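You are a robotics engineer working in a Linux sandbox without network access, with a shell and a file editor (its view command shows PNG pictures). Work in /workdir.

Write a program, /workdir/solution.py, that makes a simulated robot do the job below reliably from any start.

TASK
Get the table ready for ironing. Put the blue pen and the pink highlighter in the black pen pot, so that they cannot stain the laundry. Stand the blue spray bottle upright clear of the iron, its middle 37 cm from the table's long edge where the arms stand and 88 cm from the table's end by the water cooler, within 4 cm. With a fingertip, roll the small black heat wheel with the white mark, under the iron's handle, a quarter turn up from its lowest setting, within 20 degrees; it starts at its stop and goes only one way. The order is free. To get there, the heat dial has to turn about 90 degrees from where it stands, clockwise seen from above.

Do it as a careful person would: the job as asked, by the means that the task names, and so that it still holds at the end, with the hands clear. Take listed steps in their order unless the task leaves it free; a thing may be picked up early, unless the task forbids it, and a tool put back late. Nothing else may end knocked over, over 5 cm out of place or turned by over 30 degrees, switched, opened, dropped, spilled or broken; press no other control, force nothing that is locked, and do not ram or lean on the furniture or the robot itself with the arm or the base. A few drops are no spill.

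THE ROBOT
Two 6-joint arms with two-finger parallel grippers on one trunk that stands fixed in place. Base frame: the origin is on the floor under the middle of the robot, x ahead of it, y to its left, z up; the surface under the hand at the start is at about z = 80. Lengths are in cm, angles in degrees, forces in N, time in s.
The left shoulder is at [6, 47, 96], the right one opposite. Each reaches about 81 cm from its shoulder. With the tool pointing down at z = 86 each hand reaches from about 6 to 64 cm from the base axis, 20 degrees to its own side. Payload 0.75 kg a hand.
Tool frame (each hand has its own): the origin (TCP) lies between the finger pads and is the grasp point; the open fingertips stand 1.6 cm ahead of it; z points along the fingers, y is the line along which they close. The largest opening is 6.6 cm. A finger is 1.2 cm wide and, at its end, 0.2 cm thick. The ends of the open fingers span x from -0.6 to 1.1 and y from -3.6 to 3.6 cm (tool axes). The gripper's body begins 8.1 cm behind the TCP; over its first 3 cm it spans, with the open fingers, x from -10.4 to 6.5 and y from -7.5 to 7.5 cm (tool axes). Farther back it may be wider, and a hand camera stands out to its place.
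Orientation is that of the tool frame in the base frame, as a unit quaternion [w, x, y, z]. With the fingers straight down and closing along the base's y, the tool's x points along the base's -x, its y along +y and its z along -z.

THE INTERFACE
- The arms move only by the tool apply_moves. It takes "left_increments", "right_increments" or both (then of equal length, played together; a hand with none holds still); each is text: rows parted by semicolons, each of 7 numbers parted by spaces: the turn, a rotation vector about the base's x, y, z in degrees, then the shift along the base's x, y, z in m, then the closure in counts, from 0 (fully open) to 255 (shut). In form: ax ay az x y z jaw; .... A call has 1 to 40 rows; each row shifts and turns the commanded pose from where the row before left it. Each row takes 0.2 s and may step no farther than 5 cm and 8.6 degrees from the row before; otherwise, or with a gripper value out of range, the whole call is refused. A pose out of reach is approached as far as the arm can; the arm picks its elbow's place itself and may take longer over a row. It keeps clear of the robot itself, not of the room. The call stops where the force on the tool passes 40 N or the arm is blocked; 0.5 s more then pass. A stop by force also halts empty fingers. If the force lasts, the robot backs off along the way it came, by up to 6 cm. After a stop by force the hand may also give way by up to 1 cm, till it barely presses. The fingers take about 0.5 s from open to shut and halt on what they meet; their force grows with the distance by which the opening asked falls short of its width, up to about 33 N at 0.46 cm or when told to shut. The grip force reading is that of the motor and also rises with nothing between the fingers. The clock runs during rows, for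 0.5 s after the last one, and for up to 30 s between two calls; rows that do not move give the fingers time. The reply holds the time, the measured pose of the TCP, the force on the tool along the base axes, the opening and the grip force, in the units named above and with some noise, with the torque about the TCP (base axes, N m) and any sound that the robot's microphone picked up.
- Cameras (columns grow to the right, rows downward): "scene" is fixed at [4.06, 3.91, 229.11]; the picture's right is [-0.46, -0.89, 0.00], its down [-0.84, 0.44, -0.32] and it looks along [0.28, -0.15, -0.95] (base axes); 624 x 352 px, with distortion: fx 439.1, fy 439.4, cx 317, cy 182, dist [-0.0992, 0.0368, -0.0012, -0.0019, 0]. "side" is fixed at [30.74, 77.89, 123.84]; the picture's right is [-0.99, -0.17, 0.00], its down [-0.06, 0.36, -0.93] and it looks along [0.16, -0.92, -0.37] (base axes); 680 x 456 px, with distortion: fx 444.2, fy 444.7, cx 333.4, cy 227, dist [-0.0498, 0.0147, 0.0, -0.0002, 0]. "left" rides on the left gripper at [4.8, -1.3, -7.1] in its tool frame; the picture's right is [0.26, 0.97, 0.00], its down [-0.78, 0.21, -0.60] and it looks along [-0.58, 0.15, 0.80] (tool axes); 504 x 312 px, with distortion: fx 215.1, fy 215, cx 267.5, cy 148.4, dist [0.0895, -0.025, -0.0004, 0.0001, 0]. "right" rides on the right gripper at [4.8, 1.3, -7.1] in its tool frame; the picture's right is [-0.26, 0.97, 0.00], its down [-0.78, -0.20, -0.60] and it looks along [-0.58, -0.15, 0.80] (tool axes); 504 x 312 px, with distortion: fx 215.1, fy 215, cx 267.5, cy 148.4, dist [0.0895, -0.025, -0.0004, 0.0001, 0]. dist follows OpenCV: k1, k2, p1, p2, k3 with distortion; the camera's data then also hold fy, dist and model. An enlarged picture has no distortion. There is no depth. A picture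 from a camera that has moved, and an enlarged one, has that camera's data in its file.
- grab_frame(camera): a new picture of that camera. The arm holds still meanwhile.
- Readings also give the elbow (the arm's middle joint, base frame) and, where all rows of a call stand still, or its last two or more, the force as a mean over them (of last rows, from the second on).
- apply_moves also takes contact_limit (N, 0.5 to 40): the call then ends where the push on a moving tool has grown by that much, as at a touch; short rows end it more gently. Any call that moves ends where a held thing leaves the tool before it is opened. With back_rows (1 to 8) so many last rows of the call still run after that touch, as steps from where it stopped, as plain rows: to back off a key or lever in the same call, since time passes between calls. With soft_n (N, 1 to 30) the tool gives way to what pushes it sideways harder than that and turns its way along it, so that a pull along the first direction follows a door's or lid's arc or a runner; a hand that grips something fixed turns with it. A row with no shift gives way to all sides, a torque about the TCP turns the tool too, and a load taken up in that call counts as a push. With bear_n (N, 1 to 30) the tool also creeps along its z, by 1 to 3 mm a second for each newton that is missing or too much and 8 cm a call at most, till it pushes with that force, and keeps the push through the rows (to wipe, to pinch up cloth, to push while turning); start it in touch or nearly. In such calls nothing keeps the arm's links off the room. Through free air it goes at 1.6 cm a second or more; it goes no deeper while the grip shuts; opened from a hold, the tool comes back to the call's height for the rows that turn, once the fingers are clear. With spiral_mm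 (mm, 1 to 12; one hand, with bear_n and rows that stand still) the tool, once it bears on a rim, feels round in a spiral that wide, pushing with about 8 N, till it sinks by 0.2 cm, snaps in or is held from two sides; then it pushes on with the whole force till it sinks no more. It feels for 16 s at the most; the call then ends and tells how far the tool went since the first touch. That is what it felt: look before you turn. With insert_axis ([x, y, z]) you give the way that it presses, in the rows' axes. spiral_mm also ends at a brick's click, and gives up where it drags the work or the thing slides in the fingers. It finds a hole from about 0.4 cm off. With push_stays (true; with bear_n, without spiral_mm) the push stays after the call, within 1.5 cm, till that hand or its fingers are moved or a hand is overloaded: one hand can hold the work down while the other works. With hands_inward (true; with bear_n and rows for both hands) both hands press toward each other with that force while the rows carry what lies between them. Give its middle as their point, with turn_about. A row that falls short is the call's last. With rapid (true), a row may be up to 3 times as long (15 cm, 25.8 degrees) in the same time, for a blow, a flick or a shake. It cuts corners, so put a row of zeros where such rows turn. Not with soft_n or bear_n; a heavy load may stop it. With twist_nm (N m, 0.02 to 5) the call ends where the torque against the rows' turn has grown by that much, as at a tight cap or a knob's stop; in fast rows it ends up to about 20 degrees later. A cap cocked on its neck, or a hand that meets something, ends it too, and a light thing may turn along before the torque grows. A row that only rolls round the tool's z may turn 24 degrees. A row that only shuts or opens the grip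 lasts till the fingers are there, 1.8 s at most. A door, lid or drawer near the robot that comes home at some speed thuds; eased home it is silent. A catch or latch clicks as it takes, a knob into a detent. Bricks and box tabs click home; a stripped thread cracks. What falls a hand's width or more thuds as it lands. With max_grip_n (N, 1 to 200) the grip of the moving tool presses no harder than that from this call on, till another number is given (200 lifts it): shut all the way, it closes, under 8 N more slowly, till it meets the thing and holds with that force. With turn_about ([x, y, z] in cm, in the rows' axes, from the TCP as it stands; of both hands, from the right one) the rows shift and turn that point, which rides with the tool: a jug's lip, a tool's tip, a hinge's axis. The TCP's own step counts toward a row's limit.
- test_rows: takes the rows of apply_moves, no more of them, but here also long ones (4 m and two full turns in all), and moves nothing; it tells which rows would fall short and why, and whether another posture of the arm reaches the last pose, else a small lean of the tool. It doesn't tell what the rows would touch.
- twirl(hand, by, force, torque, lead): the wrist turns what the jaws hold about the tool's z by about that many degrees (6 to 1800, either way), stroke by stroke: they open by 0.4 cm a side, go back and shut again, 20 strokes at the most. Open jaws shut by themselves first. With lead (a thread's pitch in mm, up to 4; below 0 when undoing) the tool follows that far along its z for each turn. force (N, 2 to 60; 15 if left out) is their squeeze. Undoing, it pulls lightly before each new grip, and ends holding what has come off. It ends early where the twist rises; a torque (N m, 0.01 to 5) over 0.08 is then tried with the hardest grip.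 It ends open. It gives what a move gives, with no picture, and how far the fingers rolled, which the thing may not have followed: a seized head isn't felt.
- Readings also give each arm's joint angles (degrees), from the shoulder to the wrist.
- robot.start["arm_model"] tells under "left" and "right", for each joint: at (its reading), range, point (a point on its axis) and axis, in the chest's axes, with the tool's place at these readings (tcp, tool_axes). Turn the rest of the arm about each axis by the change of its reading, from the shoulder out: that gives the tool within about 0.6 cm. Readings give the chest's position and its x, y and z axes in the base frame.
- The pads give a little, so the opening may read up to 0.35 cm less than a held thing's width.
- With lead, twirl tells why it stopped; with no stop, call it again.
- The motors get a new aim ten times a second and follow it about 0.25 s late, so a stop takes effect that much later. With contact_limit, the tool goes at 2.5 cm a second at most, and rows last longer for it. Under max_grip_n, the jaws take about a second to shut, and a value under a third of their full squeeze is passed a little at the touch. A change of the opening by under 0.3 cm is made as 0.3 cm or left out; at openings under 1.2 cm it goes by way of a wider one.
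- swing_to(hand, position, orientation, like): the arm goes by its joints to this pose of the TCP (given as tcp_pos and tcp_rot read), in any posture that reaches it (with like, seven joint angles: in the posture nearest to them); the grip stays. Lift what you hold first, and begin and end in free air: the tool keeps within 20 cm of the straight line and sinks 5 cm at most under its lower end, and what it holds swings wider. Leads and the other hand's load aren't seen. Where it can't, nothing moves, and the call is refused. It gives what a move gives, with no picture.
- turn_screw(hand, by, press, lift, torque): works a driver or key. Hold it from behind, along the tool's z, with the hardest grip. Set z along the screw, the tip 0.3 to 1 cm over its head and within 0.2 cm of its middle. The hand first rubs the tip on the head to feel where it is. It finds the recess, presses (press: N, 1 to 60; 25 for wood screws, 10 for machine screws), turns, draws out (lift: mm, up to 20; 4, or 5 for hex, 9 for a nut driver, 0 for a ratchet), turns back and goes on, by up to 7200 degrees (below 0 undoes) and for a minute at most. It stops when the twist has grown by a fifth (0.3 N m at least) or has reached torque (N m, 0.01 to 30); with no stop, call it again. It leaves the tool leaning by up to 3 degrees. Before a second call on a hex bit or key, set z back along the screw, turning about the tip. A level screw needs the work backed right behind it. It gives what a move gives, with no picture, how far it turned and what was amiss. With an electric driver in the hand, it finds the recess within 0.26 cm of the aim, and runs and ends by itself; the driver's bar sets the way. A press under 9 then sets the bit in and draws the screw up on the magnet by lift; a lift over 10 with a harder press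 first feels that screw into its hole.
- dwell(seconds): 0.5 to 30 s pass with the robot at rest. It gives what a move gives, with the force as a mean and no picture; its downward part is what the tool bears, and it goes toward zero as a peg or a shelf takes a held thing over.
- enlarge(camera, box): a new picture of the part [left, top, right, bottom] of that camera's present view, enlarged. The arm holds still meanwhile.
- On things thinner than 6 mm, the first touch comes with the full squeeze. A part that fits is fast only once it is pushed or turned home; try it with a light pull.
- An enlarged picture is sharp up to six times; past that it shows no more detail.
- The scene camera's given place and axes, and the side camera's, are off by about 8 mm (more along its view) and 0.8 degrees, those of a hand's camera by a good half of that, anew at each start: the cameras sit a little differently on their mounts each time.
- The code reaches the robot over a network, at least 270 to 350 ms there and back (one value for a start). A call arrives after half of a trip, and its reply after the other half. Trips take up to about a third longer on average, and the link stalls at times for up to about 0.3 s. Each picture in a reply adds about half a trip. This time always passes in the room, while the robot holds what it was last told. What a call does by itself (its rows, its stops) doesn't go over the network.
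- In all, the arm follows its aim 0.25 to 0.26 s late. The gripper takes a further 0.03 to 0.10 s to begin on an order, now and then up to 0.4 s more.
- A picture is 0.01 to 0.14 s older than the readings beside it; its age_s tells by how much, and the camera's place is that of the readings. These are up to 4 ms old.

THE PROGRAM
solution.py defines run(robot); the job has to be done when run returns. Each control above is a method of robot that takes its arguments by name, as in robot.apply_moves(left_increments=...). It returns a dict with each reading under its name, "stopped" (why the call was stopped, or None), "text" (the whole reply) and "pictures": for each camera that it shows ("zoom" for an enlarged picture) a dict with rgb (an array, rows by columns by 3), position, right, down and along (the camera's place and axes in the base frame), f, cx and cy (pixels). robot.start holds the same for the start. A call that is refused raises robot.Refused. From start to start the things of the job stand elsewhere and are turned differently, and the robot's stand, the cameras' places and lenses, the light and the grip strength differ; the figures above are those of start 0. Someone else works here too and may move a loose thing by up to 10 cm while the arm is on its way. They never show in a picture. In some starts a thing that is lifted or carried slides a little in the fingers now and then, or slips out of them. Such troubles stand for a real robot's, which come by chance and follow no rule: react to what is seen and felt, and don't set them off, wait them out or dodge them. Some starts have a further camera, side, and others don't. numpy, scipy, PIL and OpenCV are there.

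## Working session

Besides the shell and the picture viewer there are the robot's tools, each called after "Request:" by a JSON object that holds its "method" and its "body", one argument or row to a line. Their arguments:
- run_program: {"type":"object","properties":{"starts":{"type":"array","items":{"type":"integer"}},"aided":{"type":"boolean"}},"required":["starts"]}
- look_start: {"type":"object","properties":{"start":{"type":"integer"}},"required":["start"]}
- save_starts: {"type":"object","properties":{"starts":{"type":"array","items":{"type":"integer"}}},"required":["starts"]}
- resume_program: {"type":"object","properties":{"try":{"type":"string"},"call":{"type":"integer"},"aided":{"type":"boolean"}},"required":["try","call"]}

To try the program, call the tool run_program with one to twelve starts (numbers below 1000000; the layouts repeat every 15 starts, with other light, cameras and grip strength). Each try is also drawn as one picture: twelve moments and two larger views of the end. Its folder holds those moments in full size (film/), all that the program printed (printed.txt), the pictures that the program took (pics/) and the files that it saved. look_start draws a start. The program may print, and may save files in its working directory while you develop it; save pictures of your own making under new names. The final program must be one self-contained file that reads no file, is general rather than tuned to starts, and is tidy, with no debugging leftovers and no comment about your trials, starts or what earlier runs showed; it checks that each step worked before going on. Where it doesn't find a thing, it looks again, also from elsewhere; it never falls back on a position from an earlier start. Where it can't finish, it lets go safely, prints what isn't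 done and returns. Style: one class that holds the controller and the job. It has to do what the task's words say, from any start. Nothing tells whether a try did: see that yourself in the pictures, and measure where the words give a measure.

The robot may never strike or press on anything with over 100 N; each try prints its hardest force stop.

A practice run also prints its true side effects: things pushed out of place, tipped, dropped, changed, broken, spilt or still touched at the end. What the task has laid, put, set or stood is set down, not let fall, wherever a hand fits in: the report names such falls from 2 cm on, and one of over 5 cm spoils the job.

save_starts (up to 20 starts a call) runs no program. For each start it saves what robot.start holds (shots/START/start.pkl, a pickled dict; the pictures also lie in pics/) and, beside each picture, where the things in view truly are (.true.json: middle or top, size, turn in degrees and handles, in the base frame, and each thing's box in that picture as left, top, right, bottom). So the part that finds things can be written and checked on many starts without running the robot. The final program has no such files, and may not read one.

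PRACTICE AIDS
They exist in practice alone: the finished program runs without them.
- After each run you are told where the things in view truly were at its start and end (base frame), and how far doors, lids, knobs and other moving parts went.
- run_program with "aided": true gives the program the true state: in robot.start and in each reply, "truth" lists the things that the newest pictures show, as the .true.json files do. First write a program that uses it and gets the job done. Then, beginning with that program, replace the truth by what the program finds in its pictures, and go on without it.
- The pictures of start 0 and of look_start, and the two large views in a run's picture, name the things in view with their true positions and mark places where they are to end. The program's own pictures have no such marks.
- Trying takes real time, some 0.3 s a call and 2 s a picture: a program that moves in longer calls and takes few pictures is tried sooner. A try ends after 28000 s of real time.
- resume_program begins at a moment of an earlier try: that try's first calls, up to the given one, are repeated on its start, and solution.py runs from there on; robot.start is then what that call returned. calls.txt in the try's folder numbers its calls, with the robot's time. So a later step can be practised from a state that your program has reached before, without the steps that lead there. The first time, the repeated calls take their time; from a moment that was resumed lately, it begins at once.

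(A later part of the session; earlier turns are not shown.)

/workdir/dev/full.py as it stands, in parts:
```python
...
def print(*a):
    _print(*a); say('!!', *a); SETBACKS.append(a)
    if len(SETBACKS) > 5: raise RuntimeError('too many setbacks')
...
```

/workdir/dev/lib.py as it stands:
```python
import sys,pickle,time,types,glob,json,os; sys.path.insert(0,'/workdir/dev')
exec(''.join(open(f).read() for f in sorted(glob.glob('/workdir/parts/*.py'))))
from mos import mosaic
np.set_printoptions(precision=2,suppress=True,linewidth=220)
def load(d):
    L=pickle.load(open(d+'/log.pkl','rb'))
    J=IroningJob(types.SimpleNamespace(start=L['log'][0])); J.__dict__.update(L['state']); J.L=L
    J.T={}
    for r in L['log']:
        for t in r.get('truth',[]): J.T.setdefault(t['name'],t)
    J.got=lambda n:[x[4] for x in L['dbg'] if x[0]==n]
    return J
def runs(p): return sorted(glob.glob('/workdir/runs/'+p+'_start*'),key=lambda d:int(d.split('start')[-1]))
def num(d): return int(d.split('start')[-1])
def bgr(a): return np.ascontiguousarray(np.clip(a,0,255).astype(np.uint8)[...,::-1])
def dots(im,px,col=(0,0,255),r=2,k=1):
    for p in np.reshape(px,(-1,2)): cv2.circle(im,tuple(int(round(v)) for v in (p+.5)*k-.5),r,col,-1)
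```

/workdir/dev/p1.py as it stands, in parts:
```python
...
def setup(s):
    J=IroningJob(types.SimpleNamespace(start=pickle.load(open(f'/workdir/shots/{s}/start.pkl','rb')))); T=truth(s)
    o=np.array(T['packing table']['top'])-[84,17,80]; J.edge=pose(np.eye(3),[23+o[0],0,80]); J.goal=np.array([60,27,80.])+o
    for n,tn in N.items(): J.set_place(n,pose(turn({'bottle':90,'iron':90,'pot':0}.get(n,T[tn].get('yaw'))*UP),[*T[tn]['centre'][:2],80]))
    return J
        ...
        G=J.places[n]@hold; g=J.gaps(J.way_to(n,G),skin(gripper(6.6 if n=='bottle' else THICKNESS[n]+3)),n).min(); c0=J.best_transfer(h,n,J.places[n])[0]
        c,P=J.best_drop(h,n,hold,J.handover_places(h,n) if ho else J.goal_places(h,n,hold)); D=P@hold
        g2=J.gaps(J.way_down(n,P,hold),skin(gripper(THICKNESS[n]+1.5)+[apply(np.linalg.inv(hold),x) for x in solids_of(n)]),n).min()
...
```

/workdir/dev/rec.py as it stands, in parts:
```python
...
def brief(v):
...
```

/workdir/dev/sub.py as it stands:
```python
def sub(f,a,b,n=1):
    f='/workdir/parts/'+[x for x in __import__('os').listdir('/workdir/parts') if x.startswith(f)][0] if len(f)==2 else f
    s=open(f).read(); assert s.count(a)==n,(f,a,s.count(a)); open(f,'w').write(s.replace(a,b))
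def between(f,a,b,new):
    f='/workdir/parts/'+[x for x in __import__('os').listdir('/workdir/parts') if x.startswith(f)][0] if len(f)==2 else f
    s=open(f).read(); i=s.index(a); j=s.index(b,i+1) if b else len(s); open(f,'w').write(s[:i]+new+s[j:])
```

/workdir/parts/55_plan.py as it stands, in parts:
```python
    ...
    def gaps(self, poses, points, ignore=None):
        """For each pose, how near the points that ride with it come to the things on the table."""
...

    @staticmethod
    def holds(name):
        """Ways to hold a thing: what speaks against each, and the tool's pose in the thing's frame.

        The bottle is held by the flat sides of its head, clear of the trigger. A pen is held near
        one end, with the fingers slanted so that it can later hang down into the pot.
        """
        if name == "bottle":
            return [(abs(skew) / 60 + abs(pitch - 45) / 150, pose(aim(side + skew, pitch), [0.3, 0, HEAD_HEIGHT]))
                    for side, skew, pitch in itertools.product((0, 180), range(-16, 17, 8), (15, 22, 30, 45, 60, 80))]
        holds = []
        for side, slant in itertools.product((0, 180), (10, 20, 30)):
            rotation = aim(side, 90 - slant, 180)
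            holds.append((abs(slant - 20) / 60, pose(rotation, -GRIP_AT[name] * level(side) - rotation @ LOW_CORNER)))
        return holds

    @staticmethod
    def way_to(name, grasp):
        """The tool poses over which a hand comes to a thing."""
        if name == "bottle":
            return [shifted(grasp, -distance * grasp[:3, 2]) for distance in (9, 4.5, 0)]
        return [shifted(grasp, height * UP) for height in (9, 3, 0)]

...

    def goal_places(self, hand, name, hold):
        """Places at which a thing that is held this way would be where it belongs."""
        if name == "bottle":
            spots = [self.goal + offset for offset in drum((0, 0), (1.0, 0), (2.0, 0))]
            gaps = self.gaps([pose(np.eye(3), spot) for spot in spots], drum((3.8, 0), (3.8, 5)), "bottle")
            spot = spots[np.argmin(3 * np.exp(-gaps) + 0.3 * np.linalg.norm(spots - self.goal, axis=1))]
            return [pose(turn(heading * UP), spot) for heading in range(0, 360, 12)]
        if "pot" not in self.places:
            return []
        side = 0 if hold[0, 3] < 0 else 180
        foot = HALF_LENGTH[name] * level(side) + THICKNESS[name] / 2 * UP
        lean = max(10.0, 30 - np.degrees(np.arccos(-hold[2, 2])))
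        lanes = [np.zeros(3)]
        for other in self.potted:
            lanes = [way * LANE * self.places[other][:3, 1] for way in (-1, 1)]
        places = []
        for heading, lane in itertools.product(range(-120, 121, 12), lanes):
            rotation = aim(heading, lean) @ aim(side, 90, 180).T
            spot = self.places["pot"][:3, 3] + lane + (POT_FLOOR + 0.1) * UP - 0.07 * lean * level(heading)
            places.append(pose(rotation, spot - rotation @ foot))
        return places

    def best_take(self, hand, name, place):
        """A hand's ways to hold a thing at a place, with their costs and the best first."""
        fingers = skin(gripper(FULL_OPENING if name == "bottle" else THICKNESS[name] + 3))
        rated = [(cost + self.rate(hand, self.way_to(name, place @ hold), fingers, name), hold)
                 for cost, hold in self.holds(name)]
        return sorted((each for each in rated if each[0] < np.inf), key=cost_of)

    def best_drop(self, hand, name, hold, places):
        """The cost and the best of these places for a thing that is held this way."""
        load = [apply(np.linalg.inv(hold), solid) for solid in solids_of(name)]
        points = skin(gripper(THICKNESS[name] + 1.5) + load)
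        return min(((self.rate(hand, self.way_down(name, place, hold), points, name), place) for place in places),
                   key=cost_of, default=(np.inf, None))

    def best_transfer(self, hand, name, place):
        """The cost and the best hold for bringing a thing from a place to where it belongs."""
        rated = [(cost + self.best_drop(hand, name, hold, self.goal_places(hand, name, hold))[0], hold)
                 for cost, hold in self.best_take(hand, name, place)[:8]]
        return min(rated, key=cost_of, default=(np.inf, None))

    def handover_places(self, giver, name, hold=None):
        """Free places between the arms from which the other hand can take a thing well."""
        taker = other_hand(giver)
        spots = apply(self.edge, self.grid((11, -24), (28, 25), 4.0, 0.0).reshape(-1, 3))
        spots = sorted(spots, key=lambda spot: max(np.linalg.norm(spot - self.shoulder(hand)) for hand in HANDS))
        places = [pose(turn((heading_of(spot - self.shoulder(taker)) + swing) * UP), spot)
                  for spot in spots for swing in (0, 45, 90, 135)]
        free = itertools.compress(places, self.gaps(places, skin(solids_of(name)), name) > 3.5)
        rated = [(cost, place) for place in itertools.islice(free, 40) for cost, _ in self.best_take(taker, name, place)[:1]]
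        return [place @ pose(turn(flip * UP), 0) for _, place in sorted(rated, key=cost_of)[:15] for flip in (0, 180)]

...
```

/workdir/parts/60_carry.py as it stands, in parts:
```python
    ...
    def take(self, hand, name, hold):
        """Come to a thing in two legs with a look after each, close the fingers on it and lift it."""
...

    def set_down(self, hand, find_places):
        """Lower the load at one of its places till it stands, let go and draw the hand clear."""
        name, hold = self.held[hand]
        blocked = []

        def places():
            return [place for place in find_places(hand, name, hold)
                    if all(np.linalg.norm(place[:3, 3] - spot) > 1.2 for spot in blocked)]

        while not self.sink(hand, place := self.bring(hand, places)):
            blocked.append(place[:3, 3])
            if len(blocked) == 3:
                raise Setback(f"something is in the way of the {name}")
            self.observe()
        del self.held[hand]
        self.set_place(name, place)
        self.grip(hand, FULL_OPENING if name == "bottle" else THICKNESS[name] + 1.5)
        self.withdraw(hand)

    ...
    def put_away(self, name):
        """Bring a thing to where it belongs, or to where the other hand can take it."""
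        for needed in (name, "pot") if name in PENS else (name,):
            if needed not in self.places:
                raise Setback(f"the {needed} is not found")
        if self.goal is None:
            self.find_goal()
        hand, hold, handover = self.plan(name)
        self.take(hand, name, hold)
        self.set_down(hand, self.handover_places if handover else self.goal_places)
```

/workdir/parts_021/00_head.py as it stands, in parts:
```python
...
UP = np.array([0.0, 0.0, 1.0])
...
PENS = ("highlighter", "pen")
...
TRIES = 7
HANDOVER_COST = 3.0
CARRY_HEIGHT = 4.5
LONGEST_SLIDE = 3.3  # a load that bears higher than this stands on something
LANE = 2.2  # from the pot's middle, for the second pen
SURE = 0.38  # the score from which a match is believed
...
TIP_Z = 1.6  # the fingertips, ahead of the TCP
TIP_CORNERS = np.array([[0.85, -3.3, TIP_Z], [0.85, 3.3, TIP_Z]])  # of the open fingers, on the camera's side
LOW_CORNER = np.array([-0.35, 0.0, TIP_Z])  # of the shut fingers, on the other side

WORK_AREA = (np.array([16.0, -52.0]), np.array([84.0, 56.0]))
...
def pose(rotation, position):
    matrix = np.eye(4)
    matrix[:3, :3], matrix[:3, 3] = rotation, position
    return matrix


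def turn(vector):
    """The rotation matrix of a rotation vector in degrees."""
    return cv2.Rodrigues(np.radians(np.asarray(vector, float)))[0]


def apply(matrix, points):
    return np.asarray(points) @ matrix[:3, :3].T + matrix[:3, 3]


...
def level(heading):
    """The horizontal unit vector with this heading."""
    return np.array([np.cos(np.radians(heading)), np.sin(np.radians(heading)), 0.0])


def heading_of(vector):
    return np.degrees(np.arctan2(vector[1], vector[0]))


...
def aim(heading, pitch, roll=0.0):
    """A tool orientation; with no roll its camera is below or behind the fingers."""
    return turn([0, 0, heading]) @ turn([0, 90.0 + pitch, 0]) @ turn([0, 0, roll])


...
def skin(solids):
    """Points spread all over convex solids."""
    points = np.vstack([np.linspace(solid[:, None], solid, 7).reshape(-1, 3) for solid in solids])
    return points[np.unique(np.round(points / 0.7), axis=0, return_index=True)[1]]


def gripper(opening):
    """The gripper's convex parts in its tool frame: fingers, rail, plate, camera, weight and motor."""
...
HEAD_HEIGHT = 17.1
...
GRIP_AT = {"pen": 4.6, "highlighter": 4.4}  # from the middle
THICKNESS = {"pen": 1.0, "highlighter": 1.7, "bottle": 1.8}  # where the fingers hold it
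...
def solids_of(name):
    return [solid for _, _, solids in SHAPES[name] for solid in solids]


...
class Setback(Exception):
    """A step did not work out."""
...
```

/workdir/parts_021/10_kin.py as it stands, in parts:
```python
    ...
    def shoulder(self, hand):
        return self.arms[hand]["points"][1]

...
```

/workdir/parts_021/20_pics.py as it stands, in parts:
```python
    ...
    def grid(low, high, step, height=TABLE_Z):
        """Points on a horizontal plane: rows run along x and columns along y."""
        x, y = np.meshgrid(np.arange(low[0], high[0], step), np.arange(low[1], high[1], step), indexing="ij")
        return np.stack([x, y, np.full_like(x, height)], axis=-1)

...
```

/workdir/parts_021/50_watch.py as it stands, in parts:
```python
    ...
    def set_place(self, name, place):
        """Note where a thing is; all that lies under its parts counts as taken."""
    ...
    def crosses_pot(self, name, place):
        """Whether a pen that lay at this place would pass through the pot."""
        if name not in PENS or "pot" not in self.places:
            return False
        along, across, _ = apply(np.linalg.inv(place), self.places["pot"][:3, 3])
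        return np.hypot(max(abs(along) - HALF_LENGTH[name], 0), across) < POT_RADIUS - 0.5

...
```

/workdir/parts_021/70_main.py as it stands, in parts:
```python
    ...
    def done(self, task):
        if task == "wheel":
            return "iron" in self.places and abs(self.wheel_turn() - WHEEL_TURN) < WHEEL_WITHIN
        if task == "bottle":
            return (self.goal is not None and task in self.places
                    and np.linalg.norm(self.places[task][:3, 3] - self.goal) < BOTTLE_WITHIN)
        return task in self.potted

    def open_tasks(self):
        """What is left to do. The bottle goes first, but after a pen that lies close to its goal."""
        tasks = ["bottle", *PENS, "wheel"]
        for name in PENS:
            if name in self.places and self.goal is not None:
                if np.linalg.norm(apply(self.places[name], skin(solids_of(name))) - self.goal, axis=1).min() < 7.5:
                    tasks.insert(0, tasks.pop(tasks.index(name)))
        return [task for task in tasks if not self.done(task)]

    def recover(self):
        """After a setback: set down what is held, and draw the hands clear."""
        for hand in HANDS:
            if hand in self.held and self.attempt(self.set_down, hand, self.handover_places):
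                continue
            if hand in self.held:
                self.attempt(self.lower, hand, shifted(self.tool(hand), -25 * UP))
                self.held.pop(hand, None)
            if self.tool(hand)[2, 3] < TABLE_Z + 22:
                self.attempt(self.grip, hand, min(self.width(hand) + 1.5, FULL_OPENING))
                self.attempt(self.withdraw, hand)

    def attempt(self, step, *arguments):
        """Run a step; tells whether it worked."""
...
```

View /workdir/runs/022_start6/film.png

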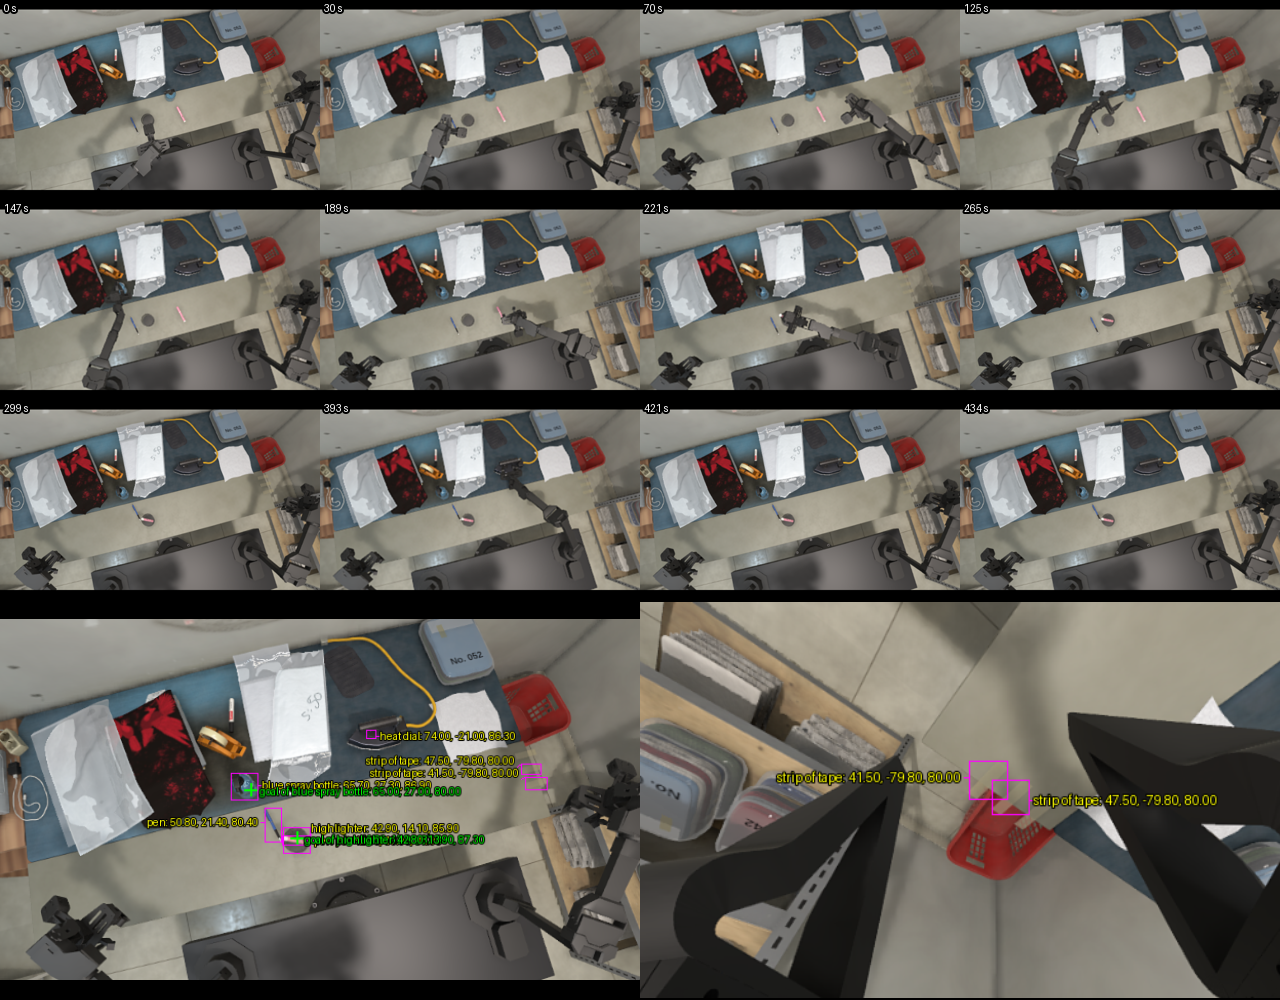

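```bash
cd /workdir; python - <<'E'
exec(open('/workdir/dev/sub.py').read())
between('55','    @staticmethod\n    def holds(','    @staticmethod\n    def way_to(','''    @staticmethod
    def holds(name, any_hold):
        """Ways to hold a thing: what speaks against each, and the tool's pose in the thing's frame.

        The bottle is held by the flat sides of its head, clear of the trigger. A pen is held near
        one end, with the fingers slanted so that it can later hang down into the pot; to get it
        out of a tight spot, any hold will do.
        """
        if name == "bottle":
            return [(abs(skew) / 60 + abs(pitch - 45) / 150, pose(aim(side + skew, pitch), [0.3, 0, HEAD_HEIGHT]))
                    for side, skew, pitch in itertools.product((0, 180), range(-16, 17, 8), (15, 22, 30, 45, 60, 80))]
        choices = [(0, 180), (10, 20, 30), (1,), (180,), (0,)]
        if any_hold:
            choices = [(0, 180), (5, 20, 33), (1, 0.5, 0, -0.5, -1), (180, 0), (0, -20, 20)]
        holds = []
        for side, slant, outward, roll, skew in itertools.product(*choices):
            rotation = aim(side + skew, 90 - slant, roll)
            tip = rotation @ (LOW_CORNER if roll else HIGH_CORNER)
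            holds.append((abs(slant - 20) / 60 + abs(skew) / 20, pose(rotation, -outward * GRIP_AT[name] * level(side) - tip)))
        return holds

''')
sub('55','def best_take(self, hand, name, place):','def best_take(self, hand, name, place, any_hold=False):')
sub('55','for cost, hold in self.holds(name)]','for cost, hold in self.holds(name, any_hold)]')
between('55','    def handover_places(',None,'''    def spare_places(self, name):
        """Free places between the arms from which a thing can well be taken and brought to where it belongs."""
        holds = [hold for _, hold in sorted(self.holds(name, False), key=cost_of)[:2]]
        taker = min(HANDS, key=lambda hand: min(
            self.best_drop(hand, name, hold, self.goal_places(name, hold))[0] for hold in holds))
        spots = apply(self.edge, self.grid((11, -24), (28, 25), 4.0, 0.0).reshape(-1, 3))
        spots = sorted(spots, key=lambda spot: max(np.linalg.norm(spot - self.shoulder(hand)) for hand in HANDS))
        places = [pose(turn((heading_of(spot - self.shoulder(taker)) + swing) * UP), spot)
                  for spot in spots for swing in (0, 45, 90, 135)]
        free = itertools.compress(places, self.gaps(places, skin(solids_of(name)), name) > 3.5)
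        rated = [(cost, place) for place in itertools.islice(free, 40) for cost, _ in self.best_take(taker, name, place)[:1]]
        return [place @ pose(turn(flip * UP), 0) for _, place in sorted(rated, key=cost_of)[:15] for flip in (0, 180)]

    def plan(self, name):
        """The hand and the hold for a thing, and whether it has to go by way of a spare place."""
        start = self.places[name]
        options = [(*self.best_transfer(hand, name, start), hand, False) for hand in HANDS]
        if min(options, key=cost_of)[0] > DETOUR_COST and (places := self.spare_places(name)):
            later = min(self.best_transfer(hand, name, places[0])[0] for hand in HANDS) + DETOUR_COST / 2
            options += [(cost + self.best_drop(hand, name, hold, places)[0] + later, hold, hand, True)
                        for hand in HANDS for cost, hold in self.best_take(hand, name, start, any_hold=True)[:10]]
        cost, hold, hand, detour = min(options, key=cost_of)
        if cost == np.inf:
            raise Setback(f"no hand can bring the {name} to its place")
        self.last_cost = cost
        return hand, hold, detour
''')
sub('55','def goal_places(self, hand, name, hold):','def goal_places(self, name, hold):')
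sub('55','self.goal_places(hand, name, hold)','self.goal_places(name, hold)')
sub('00','HANDOVER_COST = 3.0','DETOUR_COST = 3.0')
sub('00','''LOW_CORNER = np.array([-0.35, 0.0, TIP_Z])  # of the shut fingers, on the other side
''','''HIGH_CORNER = np.array([0.85, 0.0, TIP_Z])  # of the shut fingers, on the camera's side
LOW_CORNER = np.array([-0.35, 0.0, TIP_Z])  # of the shut fingers, on the other side
''')
sub('60','def set_down(self, hand, find_places):','def set_down(self, hand, detour):')
sub('60','''        """Lower the load at one of its places till it stands, let go and draw the hand clear."""''','''        """Stand the load where it belongs or at a spare place, let go and draw the hand clear."""''')
sub('60','''            return [place for place in find_places(hand, name, hold)
''','''            return [place for place in (self.spare_places(name) if detour else self.goal_places(name, hold))
''')
sub('60','''        hand, hold, handover = self.plan(name)
        self.take(hand, name, hold)
        self.set_down(hand, self.handover_places if handover else self.goal_places)''','''        hand, hold, detour = self.plan(name)
        self.take(hand, name, hold)
        self.set_down(hand, detour)''')
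sub('60','or to where the other hand can take it."""','or to a place from which it can be taken better."""')
sub('70','self.attempt(self.set_down, hand, self.handover_places)','self.attempt(self.set_down, hand, True)')
between('70','    def open_tasks(','    def recover(','''    def open_tasks(self):
        """What is left to do. The bottle goes after the pens that it would come nearer to."""
        tasks = ["bottle", *PENS, "wheel"]
        for name in PENS:
            if {name, "bottle"} <= set(self.places) and self.goal is not None:
                middle = self.places[name][:3, 3]
                if np.linalg.norm(self.goal - middle) < np.linalg.norm(self.places["bottle"][:3, 3] - middle):
                    tasks.insert(0, tasks.pop(tasks.index(name)))
        return [task for task in tasks if not self.done(task)]

''')
E
sed -i 's/J.handover_places(h,n) if ho else J.goal_places(h,n,hold)/J.spare_places(n) if ho else J.goal_places(n,hold)/' dev/p1.py; nproc; python dev/p1.py $(seq 0 14) | cut -c1-175
```

```text
2
0 pen l  0.8 <44.47 30.53 81.56 h-149 p60.0 r180> [14 39 85 21 79 36] g6.0 -> <44.87 16.42 92.80 h-12 p40.0 r0> [ 49  13 115 -73  29  97] g2.4 c0.5 1s
0 bot l  0.7 <51.00 -4.70 97.10 h-82 p30.0 r-0> [ 39  45  56  58  44 -74] g6.0 -> <59.70 27.00 97.10 h8 p30.0 r-0> [ 31  22  97 -78  34  98] g6.0 c0.2 4s
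0 hig r HO 14.2 <44.77 -8.45 81.79 h91 p70.0 r0> [ 39  40  79  20  50 -63] g6.0 -> <33.33 3.91 81.79 h81 p70.0 r0> [ 59  42  74  10  45 -27] g4.9 c0.1 3s
1 pen l  0.9 <37.11 20.47 81.56 h-73 p60.0 r180> [ 31  18 125  56  24  89] g6.0 -> <46.30 -3.72 92.80 h-36 p40.0 r0> [ 56  36  76 -39  25  49] g2.4 c0.5 1s
1 bot r HO inf <51.00 -14.70 97.10 h90 p60.0 r-0> [ 26  31  67  28  70 -71] g6.0 -> <33.86 -7.73 97.10 h117 p60.0 r0> [ 43  19  86  31  69 -84] g4.9 c0.2 12s
1 hig r  3.0 <30.66 -26.44 81.62 h52 p70.0 r180> [ 37   5 141  20  15 146] g6.0 -> <44.75 -4.88 91.29 h84 p30.0 r-0> [  34   30   96   83   42 -112] g0.2 c2.8 3s
2 pen l  0.8 <47.41 39.12 81.56 h-80 p60.0 r180> [ -3  26 109  41  49  68] g6.0 -> <42.52 8.04 92.80 h-72 p40.0 r-0> [ 38  19 106  68  28 -89] g2.4 c0.5 1s
2 bot l  0.8 <51.00 -4.70 97.10 h-90 p15.0 r0> [  36   50   57   84   52 -100] g3.8 -> <59.73 27.12 97.10 h-24 p15.0 r0> [ 18  20 112 -12 -27   9] g6.0 c0.2 4s
2 hig r  2.9 <32.94 -16.80 81.62 h-103 p70.0 r180> [ 52  34  90  -9  74 -21] g6.0 -> <40.63 7.96 91.29 h36 p30.0 r0> [ 65  38  81 -81  25  96] g0.2 c2.8 1s
3 pen l  0.8 <47.79 34.45 81.56 h-82 p60.0 r180> [  4  27 107  42  47  72] g6.0 -> <45.57 14.92 92.80 h-12 p40.0 r0> [ 50  15 111 -71  30  95] g2.4 c0.5 1s
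3 bot l  0.7 <51.00 -4.70 97.10 h-82 p30.0 r-0> [ 39  45  56  58  44 -74] g5.5 -> <59.70 27.00 97.10 h8 p30.0 r-0> [ 32  22  97 -78  34  98] g6.0 c0.2 4s
3 hig r HO 5.3 <38.63 -30.76 81.62 h-175 p70.0 r-180> [ 23  29 100   6  70  15] g6.0 -> <32.71 -11.98 81.62 h-108 p70.0 r180> [ 55  41  77  -6  81 -15] g6.0 c0.1 3s
4 pen l  1.0 <30.81 27.19 81.62 h-56 p70.0 r180> [ 34   5 141  27  17 134] g6.0 -> <43.74 7.69 92.53 h-24 p30.0 r-0> [  56   21  110 -102   28  120] g1.7 c0.7 1s
4 bot l  0.9 <51.00 -4.70 97.10 h-82 p30.0 r-0> [ 39  45  56  58  44 -74] g2.9 -> <59.70 27.00 97.10 h8 p30.0 r-0> [ 32  22  97 -78  34  98] g6.0 c0.2 4s
4 hig r  2.9 <32.15 -16.80 81.62 h23 p70.0 r180> [  54   17  123  -24   26 -128] g6.0 -> <42.93 6.03 91.29 h36 p30.0 r0> [ 62  37  84 -84  22  97] g0.2 c2.8 1s
5 pen l  0.8 <32.97 14.89 81.56 h22 p60.0 r180> [ 64  27 108 -41  50 -66] g6.0 -> <48.22 3.74 92.80 h-72 p40.0 r-0> [ 37  30  86  55  32 -75] g2.4 c0.5 1s
5 bot r HO inf <56.00 -9.70 97.10 h82 p45.0 r0> [ 26  40  58  42  61 -70] g6.0 -> <39.06 -3.71 97.10 h70 p45.0 r0> [ 47  15  98  36  28 -49] g4.3 c0.2 10s
5 hig r  3.4 <43.61 -21.71 81.62 h-129 p70.0 r180> [ 36  44  73  -5  83 -13] g5.5 -> <50.23 5.18 91.29 h84 p30.0 r-0> [ 39  49  60  66  42 -85] g0.0 c3.4 2s
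6 pen l  0.9 <47.09 25.86 81.56 h-168 p60.0 r180> [21 50 64 16 92 30] g4.6 -> <43.17 14.02 92.80 h-12 p40.0 r0> [ 53  14 113 -71  32  98] g2.4 c0.5 1s
6 bot l  1.0 <56.00 -4.70 97.10 h-74 p22.0 r0> [ 37  50  51  69  37 -80] g5.5 -> <64.71 27.06 97.10 h4 p22.0 r-0> [ 28  28  92 -98  30 112] g6.0 c0.2 3s
6 hig r  3.2 <37.10 -10.44 81.62 h13 p70.0 r180> [  55   29  101  -22   37 -122] g6.0 -> <42.61 12.25 91.29 h48 p30.0 r0> [ 62  44  69 -59  14  65] g0.2 c3.1 2s
7 pen l  0.8 <32.72 14.84 81.56 h-5 p60.0 r180> [ 62  21 119 -51  33 -82] g6.0 -> <44.32 -3.76 92.80 h-72 p40.0 r-0> [ 47  34  79  45  27 -59] g2.4 c0.5 1s
7 bot r HO inf <51.00 -14.70 97.10 h90 p60.0 r-0> [ 26  31  67  28  70 -71] g6.0 -> <33.88 -15.73 97.10 h114 p60.0 r0> [ 35   9 101  32  67 -91] g6.0 c0.2 11s
7 hig r  3.1 <53.86 -36.38 81.62 h97 p70.0 r180> [ 4 38 83 23 62 76] g3.4 -> <42.50 -4.16 91.29 h-12 p30.0 r0> [ 67  40  78 -67  68 110] g0.2 c2.9 3s
8 pen l  0.9 <46.38 35.69 81.62 h-43 p70.0 r180> [ 11  19 118  23  28 128] g6.0 -> <40.98 12.55 92.53 h-72 p30.0 r-0> [  31   14  120  100   35 -126] g1.7 c0.7 1s
8 bot l  0.7 <51.00 -4.70 97.10 h-82 p30.0 r-0> [ 39  45  56  58  44 -74] g5.6 -> <59.70 27.00 97.10 h8 p30.0 r-0> [ 31  22  97 -78  34  98] g6.0 c0.2 3s
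8 hig r  3.0 <47.11 -32.08 81.62 h-176 p70.0 r180> [18 41 78  5 81 12] g3.3 -> <39.08 12.42 91.29 h48 p30.0 r0> [ 65  42  75 -72  16  80] g0.2 c2.9 1s
9 pen l  0.8 <50.99 40.31 81.56 h-138 p60.0 r180> [ 0 46 71 20 86 37] g6.0 -> <46.72 2.04 92.80 h-72 p40.0 r-0> [ 40  30  86  54  30 -72] g2.4 c0.5 1s
9 bot l  1.1 <56.00 -4.70 97.10 h-74 p22.0 r0> [ 37  50  51  69  37 -80] g3.4 -> <64.71 27.06 97.10 h4 p22.0 r-0> [ 28  28  92 -98  30 112] g6.0 c0.2 3s
9 hig r  3.0 <37.70 -24.59 81.62 h-30 p70.0 r180> [ 45  20 117 -30  42 -83] g6.0 -> <44.83 1.96 91.29 h36 p30.0 r0> [ 57  33  91 -96  19 108] g0.2 c2.8 1s
10 pen l  0.8 <36.37 21.10 81.56 h9 p60.0 r180> [ 53  19 122 -51  35 -76] g5.2 -> <40.94 5.45 92.80 h-24 p40.0 r-0> [ 59  20 103 -66  29  88] g2.4 c0.5 1s
10 bot l  0.5 <51.00 0.30 97.10 h-82 p45.0 r-0> [ 37  41  55  38  55 -59] g5.5 -> <59.73 32.12 97.10 h-16 p45.0 r0> [15 16 97  1 22 -2] g6.0 c0.1 4s
10 hig r  2.9 <44.88 -19.65 81.62 h-145 p70.0 r180> [35 49 63  0 89  0] g6.0 -> <40.03 3.83 91.29 h36 p30.0 r0> [ 64  31  93 -94  24 109] g0.1 c2.9 0s
11 pen l  0.8 <39.53 19.53 81.56 h-6 p60.0 r180> [ 48  21 119 -51  26 -93] g6.0 -> <48.97 9.12 92.80 h-12 p40.0 r0> [ 51  26  94 -61  34  84] g2.4 c0.5 1s
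11 bot l  0.9 <51.00 -9.70 97.10 h-74 p22.0 r0> [ 44  49  54  68  30 -77] g5.4 -> <59.85 22.26 97.10 h-44 p22.0 r0> [  16   23  101  108   27 -122] g6.0 c0.2 4s
11 hig r  3.2 <35.66 -24.71 81.62 h111 p70.0 r180> [ 26  19 118  29  45  74] g6.0 -> <48.34 7.39 91.29 h60 p30.0 r0> [ 49  43  73  60  11 -65] g0.2 c3.1 2s
12 pen l  0.8 <44.51 44.85 81.56 h-98 p60.0 r180> [-11  28 107  33  61  51] g6.0 -> <44.07 17.72 92.80 h-12 p40.0 r0> [ 48  11 118 -75  28  99] g2.4 c0.5 1s
12 bot l  0.5 <51.00 0.30 97.10 h-82 p45.0 r-0> [ 37  41  55  38  55 -59] g6.0 -> <59.73 32.12 97.10 h-16 p45.0 r0> [15 16 97  1 22 -2] g6.0 c0.1 4s
12 hig r HO 93.5 <31.70 -16.10 81.62 h159 p70.0 r180> [ 42  29 101  20  62  51] g6.0 -> <32.71 -11.98 81.62 h-108 p70.0 r180> [ 55  41  77  -6  81 -15] g6.0 c0.1 3s
13 pen l  0.9 <53.27 32.95 81.62 h-136 p70.0 r180> [10 46 68 16 78 49] g6.0 -> <45.08 9.95 92.53 h-72 p30.0 r0> [  31   21  108   94   34 -118] g1.7 c0.7 1s
13 bot l  1.1 <56.00 -4.70 97.10 h-74 p15.0 r-0> [ 37  50  56  87  36 -97] g3.4 -> <64.71 27.06 97.10 h4 p15.0 r-0> [  28   30   94 -115   35  129] g6.0 c0.2 3s
13 hig r  3.3 <42.49 -16.80 81.62 h27 p70.0 r180> [  42   26  106  -10   29 -157] g6.0 -> <43.23 9.76 91.29 h36 p30.0 r0> [ 63  43  72 -72  25  84] g0.1 c3.1 2s
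14 pen l  0.8 <49.69 32.00 81.56 h-91 p60.0 r180> [ 7 32 98 38 54 71] g6.0 -> <46.57 12.62 92.80 h-12 p40.0 r0> [ 51  19 105 -67  31  91] g2.4 c0.5 1s
14 bot l  0.8 <51.00 -4.70 97.10 h-82 p30.0 r-0> [ 39  45  56  58  44 -74] g4.6 -> <59.70 27.00 97.10 h8 p30.0 r-0> [ 31  22  97 -78  34  98] g6.0 c0.2 4s
14 hig r  3.5 <31.27 -22.51 81.62 h-42 p70.0 r180> [ 55  19 119 -27  48 -64] g6.0 -> <46.01 10.85 91.29 h48 p30.0 r0> [ 58  45  67 -48  11  52] g0.2 c3.3 2s
```

```bash
cd /workdir; python - <<'E'
exec(open('/workdir/dev/sub.py').read())
sub('55','way * LANE * self.places[other][:3, 1]','way * (LANE - THICKNESS[name] / 2) * self.places[other][:3, 1]')
sub('00',"LANE = 2.2  # from the pot's middle, for the second pen","LANE = 2.5  # how far from the pot's middle the second pen reaches, to pass the first")
sub('55','''            holds.append((abs(slant - 20) / 60 + abs(skew) / 20, pose(rotation, -outward * GRIP_AT[name] * level(side) - tip)))
''','''            cost = abs(slant - 20) / 60 + abs(skew) / 20 + (180 - roll) / 600
            holds.append((cost, pose(rotation, -outward * GRIP_AT[name] * level(side) - tip)))
''')
E
cat > dev/p3.py <<'E'
# random pen places: can the planner cope?
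exec(open('/workdir/dev/p1.py').read().split("if __name__")[0])
rng=np.random.default_rng(int(sys.argv[1])); t0=time.time(); res=[]
while time.time()-t0<float(sys.argv[2]):
    s=rng.integers(15); J=setup(s); n=PENS[rng.integers(2)]; pot=J.places['pot'][:3,3]
    if n=='highlighter':
        J.set_place('bottle',pose(turn(rng.uniform(130,180)*UP),J.goal)); J.potted.add('pen'); hd=rng.uniform(0,360); R=aim(hd,-53-90)
        J.set_place('pen',pose(R,pot-2.9*level(hd)+.9*UP+7.1*R[:,0]-.5*R[:,2]))
    kind=rng.integers(2); P=J.places[n]
    if kind: P=pose(turn(rng.uniform(0,360)*UP),pot+rng.uniform(4,14)*level(rng.uniform(0,360)))
    else: P=pose(turn(rng.uniform(-15,15)*UP)@P[:3,:3],P[:3,3]+rng.uniform(5,12)*level(rng.uniform(0,360)))
    pts=skin(solids_of(n)); g=J.gaps([P],pts,n)[0]
    if g<-0.2 or J.crosses_pot(n,P) or P[0,3]<J.edge[0,3]+2: continue
    J.set_place(n,P); t=time.time()
    try: h,hold,ho=J.plan(n); c=J.last_cost; G=P@hold; g2=J.gaps(J.way_to(n,G),skin(gripper(THICKNESS[n]+3)),n).min()
    except Setback: c=np.inf; ho=None; g2=-9
    res.append((kind,c,bool(ho),g2))
    if g2<.5 or c>8: print(s,n[:3],'drop' if kind else 'move','rel pot',(P[:2,3]-pot[:2]).round(1),'h%.0f'%heading_of(P[:3,0]),'at',P[:2,3].round(),'gap %.1f'%g,'->',ho,'c%.1f g%.1f'%(c,g2),brief(hold) if ho is not None else '','%.0fs'%(time.time()-t),flush=True)
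r=np.array(res)
for k in (0,1): x=r[r[:,0]==k]; print(k,len(x),'inf',np.isinf(x[:,1]).sum(),'detour',x[:,2].sum(),'tight',(x[:,3]<.5).sum())
E
(python dev/p3.py 1 300 > /tmp/a1 2>&1 & python dev/p3.py 2 300 > /tmp/a2 2>&1; wait); cat /tmp/a1 /tmp/a2
```

```text
0 hig drop rel pot [ 9.4 -5.2] h9 at [54. 11.] gap 2.0 -> False c6.2 g-0.2 <-4.90 0.00 1.56 h0 p60.0 r180> 2s
5 pen drop rel pot [ 7.4 -2.9] h111 at [56.  1.] gap 0.9 -> False c4.6 g-0.2 <5.10 -0.00 1.56 h180 p60.0 r180> 1s
14 hig drop rel pot [10.  2.] h-133 at [56. 15.] gap 1.5 -> True c9.1 g-0.2 <0.54 -0.20 1.53 h160 p57.0 r180> 2s
14 hig drop rel pot [-0.  -5.7] h9 at [46.  7.] gap 0.7 -> False c4.2 g0.4 <-4.90 0.00 1.56 h0 p60.0 r180> 2s
1 pen drop rel pot [11.3 -4.9] h15 at [57. -8.] gap -0.2 -> None cinf g-9.0  1s
12 pen drop rel pot [ 6.7 -1.9] h88 at [50. 16.] gap 2.1 -> False c4.6 g-0.2 <5.10 -0.00 1.56 h180 p60.0 r180> 2s
1 hig drop rel pot [11.3 -5. ] h-41 at [57. -9.] gap 2.1 -> True c21.3 g-0.4 <-2.74 -0.20 1.53 h20 p57.0 r180> 2s
5 pen drop rel pot [12.7 -4. ] h28 at [61.  0.] gap 2.0 -> None cinf g-9.0  1s
0 hig drop rel pot [8.  1.7] h-28 at [52. 18.] gap 0.2 -> True c7.6 g0.5 <-0.66 -0.24 1.67 h-160 p85.0 r-0> 2s
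1 pen drop rel pot [6.9 1.7] h-50 at [53. -2.] gap 1.7 -> True c6.8 g-0.2 <-4.76 -0.00 1.80 h0 p57.0 r0> 1s
3 hig drop rel pot [ 5.2 -0.8] h41 at [50. 14.] gap -0.1 -> False c6.7 g-0.4 <-4.90 0.00 1.56 h0 p60.0 r180> 2s
9 pen drop rel pot [12.9 -3.3] h-62 at [60. -1.] gap 0.9 -> True c6.9 g-0.1 <-5.18 0.00 1.53 h0 p57.0 r180> 1s
4 pen drop rel pot [12.9 -0.1] h-4 at [56.  8.] gap 2.0 -> False c4.6 g-0.2 <-5.10 0.00 1.56 h0 p60.0 r180> 2s
2 pen drop rel pot [12.1 -6.1] h-75 at [55.  2.] gap 1.1 -> False c4.4 g-0.2 <-5.10 0.00 1.56 h0 p60.0 r180> 1s
2 hig drop rel pot [10.1  1.3] h137 at [53. 10.] gap 2.9 -> True c7.5 g0.2 <0.21 -0.07 1.62 h160 p70.0 r180> 2s
2 hig drop rel pot [6.  0.6] h-76 at [48.  9.] gap 1.1 -> False c6.9 g-0.4 <-4.90 0.00 1.56 h0 p60.0 r180> 2s
13 hig drop rel pot [10.7 -7.8] h-36 at [56.  2.] gap 2.1 -> False c6.4 g-0.2 <-4.90 0.00 1.56 h0 p60.0 r180> 2s
14 hig drop rel pot [3.4 6.4] h178 at [50. 19.] gap 1.4 -> True c6.8 g0.2 <-4.61 0.00 1.62 h180 p85.0 r180> 2s
4 hig drop rel pot [ 8.6 -2.2] h130 at [52.  6.] gap 0.4 -> False c7.0 g-0.4 <4.90 -0.00 1.56 h180 p60.0 r180> 2s
1 pen drop rel pot [10.6  4. ] h26 at [57.  1.] gap 0.5 -> False c4.7 g-0.3 <-5.10 0.00 1.56 h0 p60.0 r180> 1s
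4 hig drop rel pot [10.1 -6.4] h2 at [54.  1.] gap 2.7 -> False c6.4 g-0.2 <-4.90 0.00 1.56 h0 p60.0 r180> 2s
9 pen drop rel pot [10.4  6.1] h156 at [57.  8.] gap 5.2 -> False c3.4 g0.2 <4.82 -0.00 1.62 h180 p70.0 r180> 1s
13 pen drop rel pot [ 9. -4.] h58 at [54.  6.] gap 3.2 -> True c14.6 g-0.2 <0.54 0.20 1.53 h-160 p57.0 r180> 1s
10 pen drop rel pot [ 4.7 -3.9] h46 at [45.  2.] gap 0.9 -> False c3.3 g0.3 <-5.10 0.00 1.56 h0 p60.0 r180> 2s
8 pen drop rel pot [ 5.9 -0.9] h-72 at [47. 12.] gap 0.7 -> False c4.6 g-0.2 <-5.10 0.00 1.56 h0 p60.0 r180> 2s
3 hig drop rel pot [4.9 6.4] h-81 at [50. 21.] gap 0.8 -> False c5.4 g-0.0 <-4.90 0.00 1.56 h0 p60.0 r180> 2s
8 pen drop rel pot [10.9 -1.8] h-149 at [52. 11.] gap 3.0 -> False c4.8 g-0.2 <5.10 -0.00 1.56 h180 p60.0 r180> 2s
14 hig drop rel pot [ 7.  11.3] h-75 at [53. 24.] gap 2.8 -> False c5.8 g-0.2 <-4.90 0.00 1.56 h0 p60.0 r180> 2s
7 pen drop rel pot [9.9 0.3] h62 at [54. -3.] gap 1.2 -> True c8.0 g-0.2 <2.15 0.05 1.80 h-20 p57.0 r0> 1s
11 hig drop rel pot [13.1  1.7] h-51 at [62. 11.] gap 2.3 -> True c12.2 g-0.3 <2.04 0.00 1.80 h0 p57.0 r0> 1s
11 pen drop rel pot [ 8.2 -4.5] h127 at [57.  5.] gap 0.2 -> False c4.6 g-0.2 <5.10 -0.00 1.56 h180 p60.0 r180> 1s
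8 pen drop rel pot [ 8.2 -5.4] h-175 at [49.  7.] gap 1.7 -> False c4.6 g-0.2 <4.82 -0.00 1.62 h180 p70.0 r180> 2s
1 hig drop rel pot [13.5  2.6] h10 at [59. -1.] gap 3.4 -> True c10.4 g-0.5 <-4.94 -0.20 1.53 h20 p57.0 r180> 1s
12 hig drop rel pot [  4.8 -10.1] h-3 at [48.  8.] gap 4.8 -> False c5.6 g0.3 <-4.33 0.00 1.64 h0 p80.0 r180> 2s
0 209 inf 0 detour 24.0 tight 0
1 140 inf 2 detour 30.0 tight 34
14 pen drop rel pot [ 4.5 -0.7] h-74 at [51. 12.] gap -0.2 -> False c4.6 g-0.2 <-5.10 0.00 1.56 h0 p60.0 r180> 2s
5 pen drop rel pot [ 8.5 -6.9] h-134 at [57. -3.] gap 0.4 -> None cinf g-9.0  1s
9 hig drop rel pot [12.4 -3.5] h4 at [59. -1.] gap 2.8 -> True c9.3 g-0.2 <-4.94 -0.20 1.53 h20 p57.0 r180> 1s
0 pen drop rel pot [ 9.7 -4.3] h153 at [54. 12.] gap 0.6 -> False c4.7 g-0.2 <5.10 -0.00 1.56 h180 p60.0 r180> 1s
2 hig drop rel pot [-4.9  1.2] h-99 at [37. 10.] gap 0.3 -> False c4.8 g0.2 <-4.90 0.00 1.56 h0 p60.0 r180> 3s
7 pen drop rel pot [ 2.  -5.9] h-123 at [46. -9.] gap 0.3 -> False c3.3 g0.2 <5.10 -0.00 1.56 h180 p60.0 r180> 2s
13 pen drop rel pot [ 7.7 -8.8] h-103 at [53.  1.] gap 0.6 -> True c7.7 g-0.2 <-5.14 -0.20 1.53 h20 p57.0 r180> 1s
1 hig drop rel pot [9.9 8.8] h-100 at [56.  5.] gap 2.5 -> True c8.5 g0.5 <1.66 -0.20 1.53 h20 p57.0 r180> 1s
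14 hig drop rel pot [ 2.2 -8.3] h164 at [48.  4.] gap 2.4 -> False c6.2 g-0.2 <4.90 -0.00 1.56 h180 p60.0 r180> 2s
13 hig drop rel pot [ 4.8 -6. ] h-3 at [50.  4.] gap 0.7 -> False c6.2 g-0.2 <-4.90 0.00 1.56 h0 p60.0 r180> 2s
3 hig drop rel pot [9.1 0.7] h-42 at [54. 16.] gap 1.5 -> False c6.1 g-0.2 <-4.90 0.00 1.56 h0 p60.0 r180> 2s
6 pen drop rel pot [ 1.3 -9. ] h-22 at [44.  5.] gap 3.2 -> False c4.6 g-0.2 <-4.82 0.00 1.62 h0 p70.0 r180> 2s
11 hig drop rel pot [4.6 4.3] h-173 at [53. 13.] gap -0.2 -> False c7.0 g-0.4 <4.90 -0.00 1.56 h180 p60.0 r180> 2s
0 hig drop rel pot [10.3 -1.6] h-150 at [55. 15.] gap 2.0 -> False c7.2 g-0.4 <4.90 -0.00 1.56 h180 p60.0 r180> 2s
7 hig drop rel pot [ 6.  -1.8] h50 at [50. -5.] gap 0.8 -> False c6.4 g-0.2 <-4.90 0.00 1.56 h0 p60.0 r180> 2s
4 hig drop rel pot [-1.2  5.1] h34 at [42. 13.] gap 0.1 -> False c5.5 g0.1 <4.62 -0.00 1.62 h180 p70.0 r180> 3s
14 hig drop rel pot [2.7 4.2] h-21 at [49. 17.] gap 0.3 -> False c6.4 g-0.2 <-4.90 0.00 1.56 h0 p60.0 r180> 2s
7 hig drop rel pot [ 8.8 -2.4] h48 at [53. -6.] gap 3.1 -> False c6.2 g-0.2 <-4.90 0.00 1.56 h0 p60.0 r180> 2s
14 hig drop rel pot [ 3.6 11.6] h-163 at [50. 24.] gap 0.7 -> False c5.8 g-0.0 <4.62 -0.00 1.62 h180 p70.0 r180> 2s
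14 hig drop rel pot [  5.2 -11.3] h-29 at [51.  1.] gap 3.1 -> False c7.0 g-0.5 <-4.90 0.00 1.56 h0 p60.0 r180> 2s
14 pen drop rel pot [ 1.5 -9.7] h-123 at [48.  3.] gap 1.9 -> True c6.8 g0.0 <5.14 -0.20 1.53 h160 p57.0 r180> 2s
5 pen drop rel pot [-3.8  2.6] h-127 at [44.  7.] gap -0.1 -> False c4.7 g-0.2 <-4.82 0.00 1.62 h0 p70.0 r180> 2s
14 hig drop rel pot [ 5.  10.7] h-95 at [51. 23.] gap 1.7 -> True c6.3 g0.5 <4.65 0.00 1.79 h0 p70.0 r0> 2s
3 hig drop rel pot [6.6 2.2] h-113 at [52. 17.] gap 0.2 -> True c7.7 g0.3 <-1.54 -0.24 1.67 h-20 p85.0 r-0> 2s
4 pen drop rel pot [10.7  4. ] h20 at [54. 12.] gap 0.6 -> False c4.7 g-0.2 <-5.10 0.00 1.56 h0 p60.0 r180> 2s
1 pen drop rel pot [6.6 2.1] h116 at [53. -1.] gap 2.2 -> False c3.3 g0.2 <5.10 -0.00 1.56 h180 p60.0 r180> 1s
14 hig drop rel pot [ 7.5 -8.9] h163 at [54.  4.] gap 2.5 -> False c7.3 g-0.5 <4.90 -0.00 1.56 h180 p60.0 r180> 2s
9 hig drop rel pot [3.3 8.6] h178 at [50. 11.] gap 3.1 -> False c5.7 g-0.1 <4.90 -0.00 1.56 h180 p60.0 r180> 2s
2 hig drop rel pot [7.7 4. ] h-8 at [50. 12.] gap -0.1 -> False c7.2 g-0.5 <-4.90 0.00 1.56 h0 p60.0 r180> 2s
0 226 inf 0 detour 26.0 tight 0
1 144 inf 1 detour 27.0 tight 28
```

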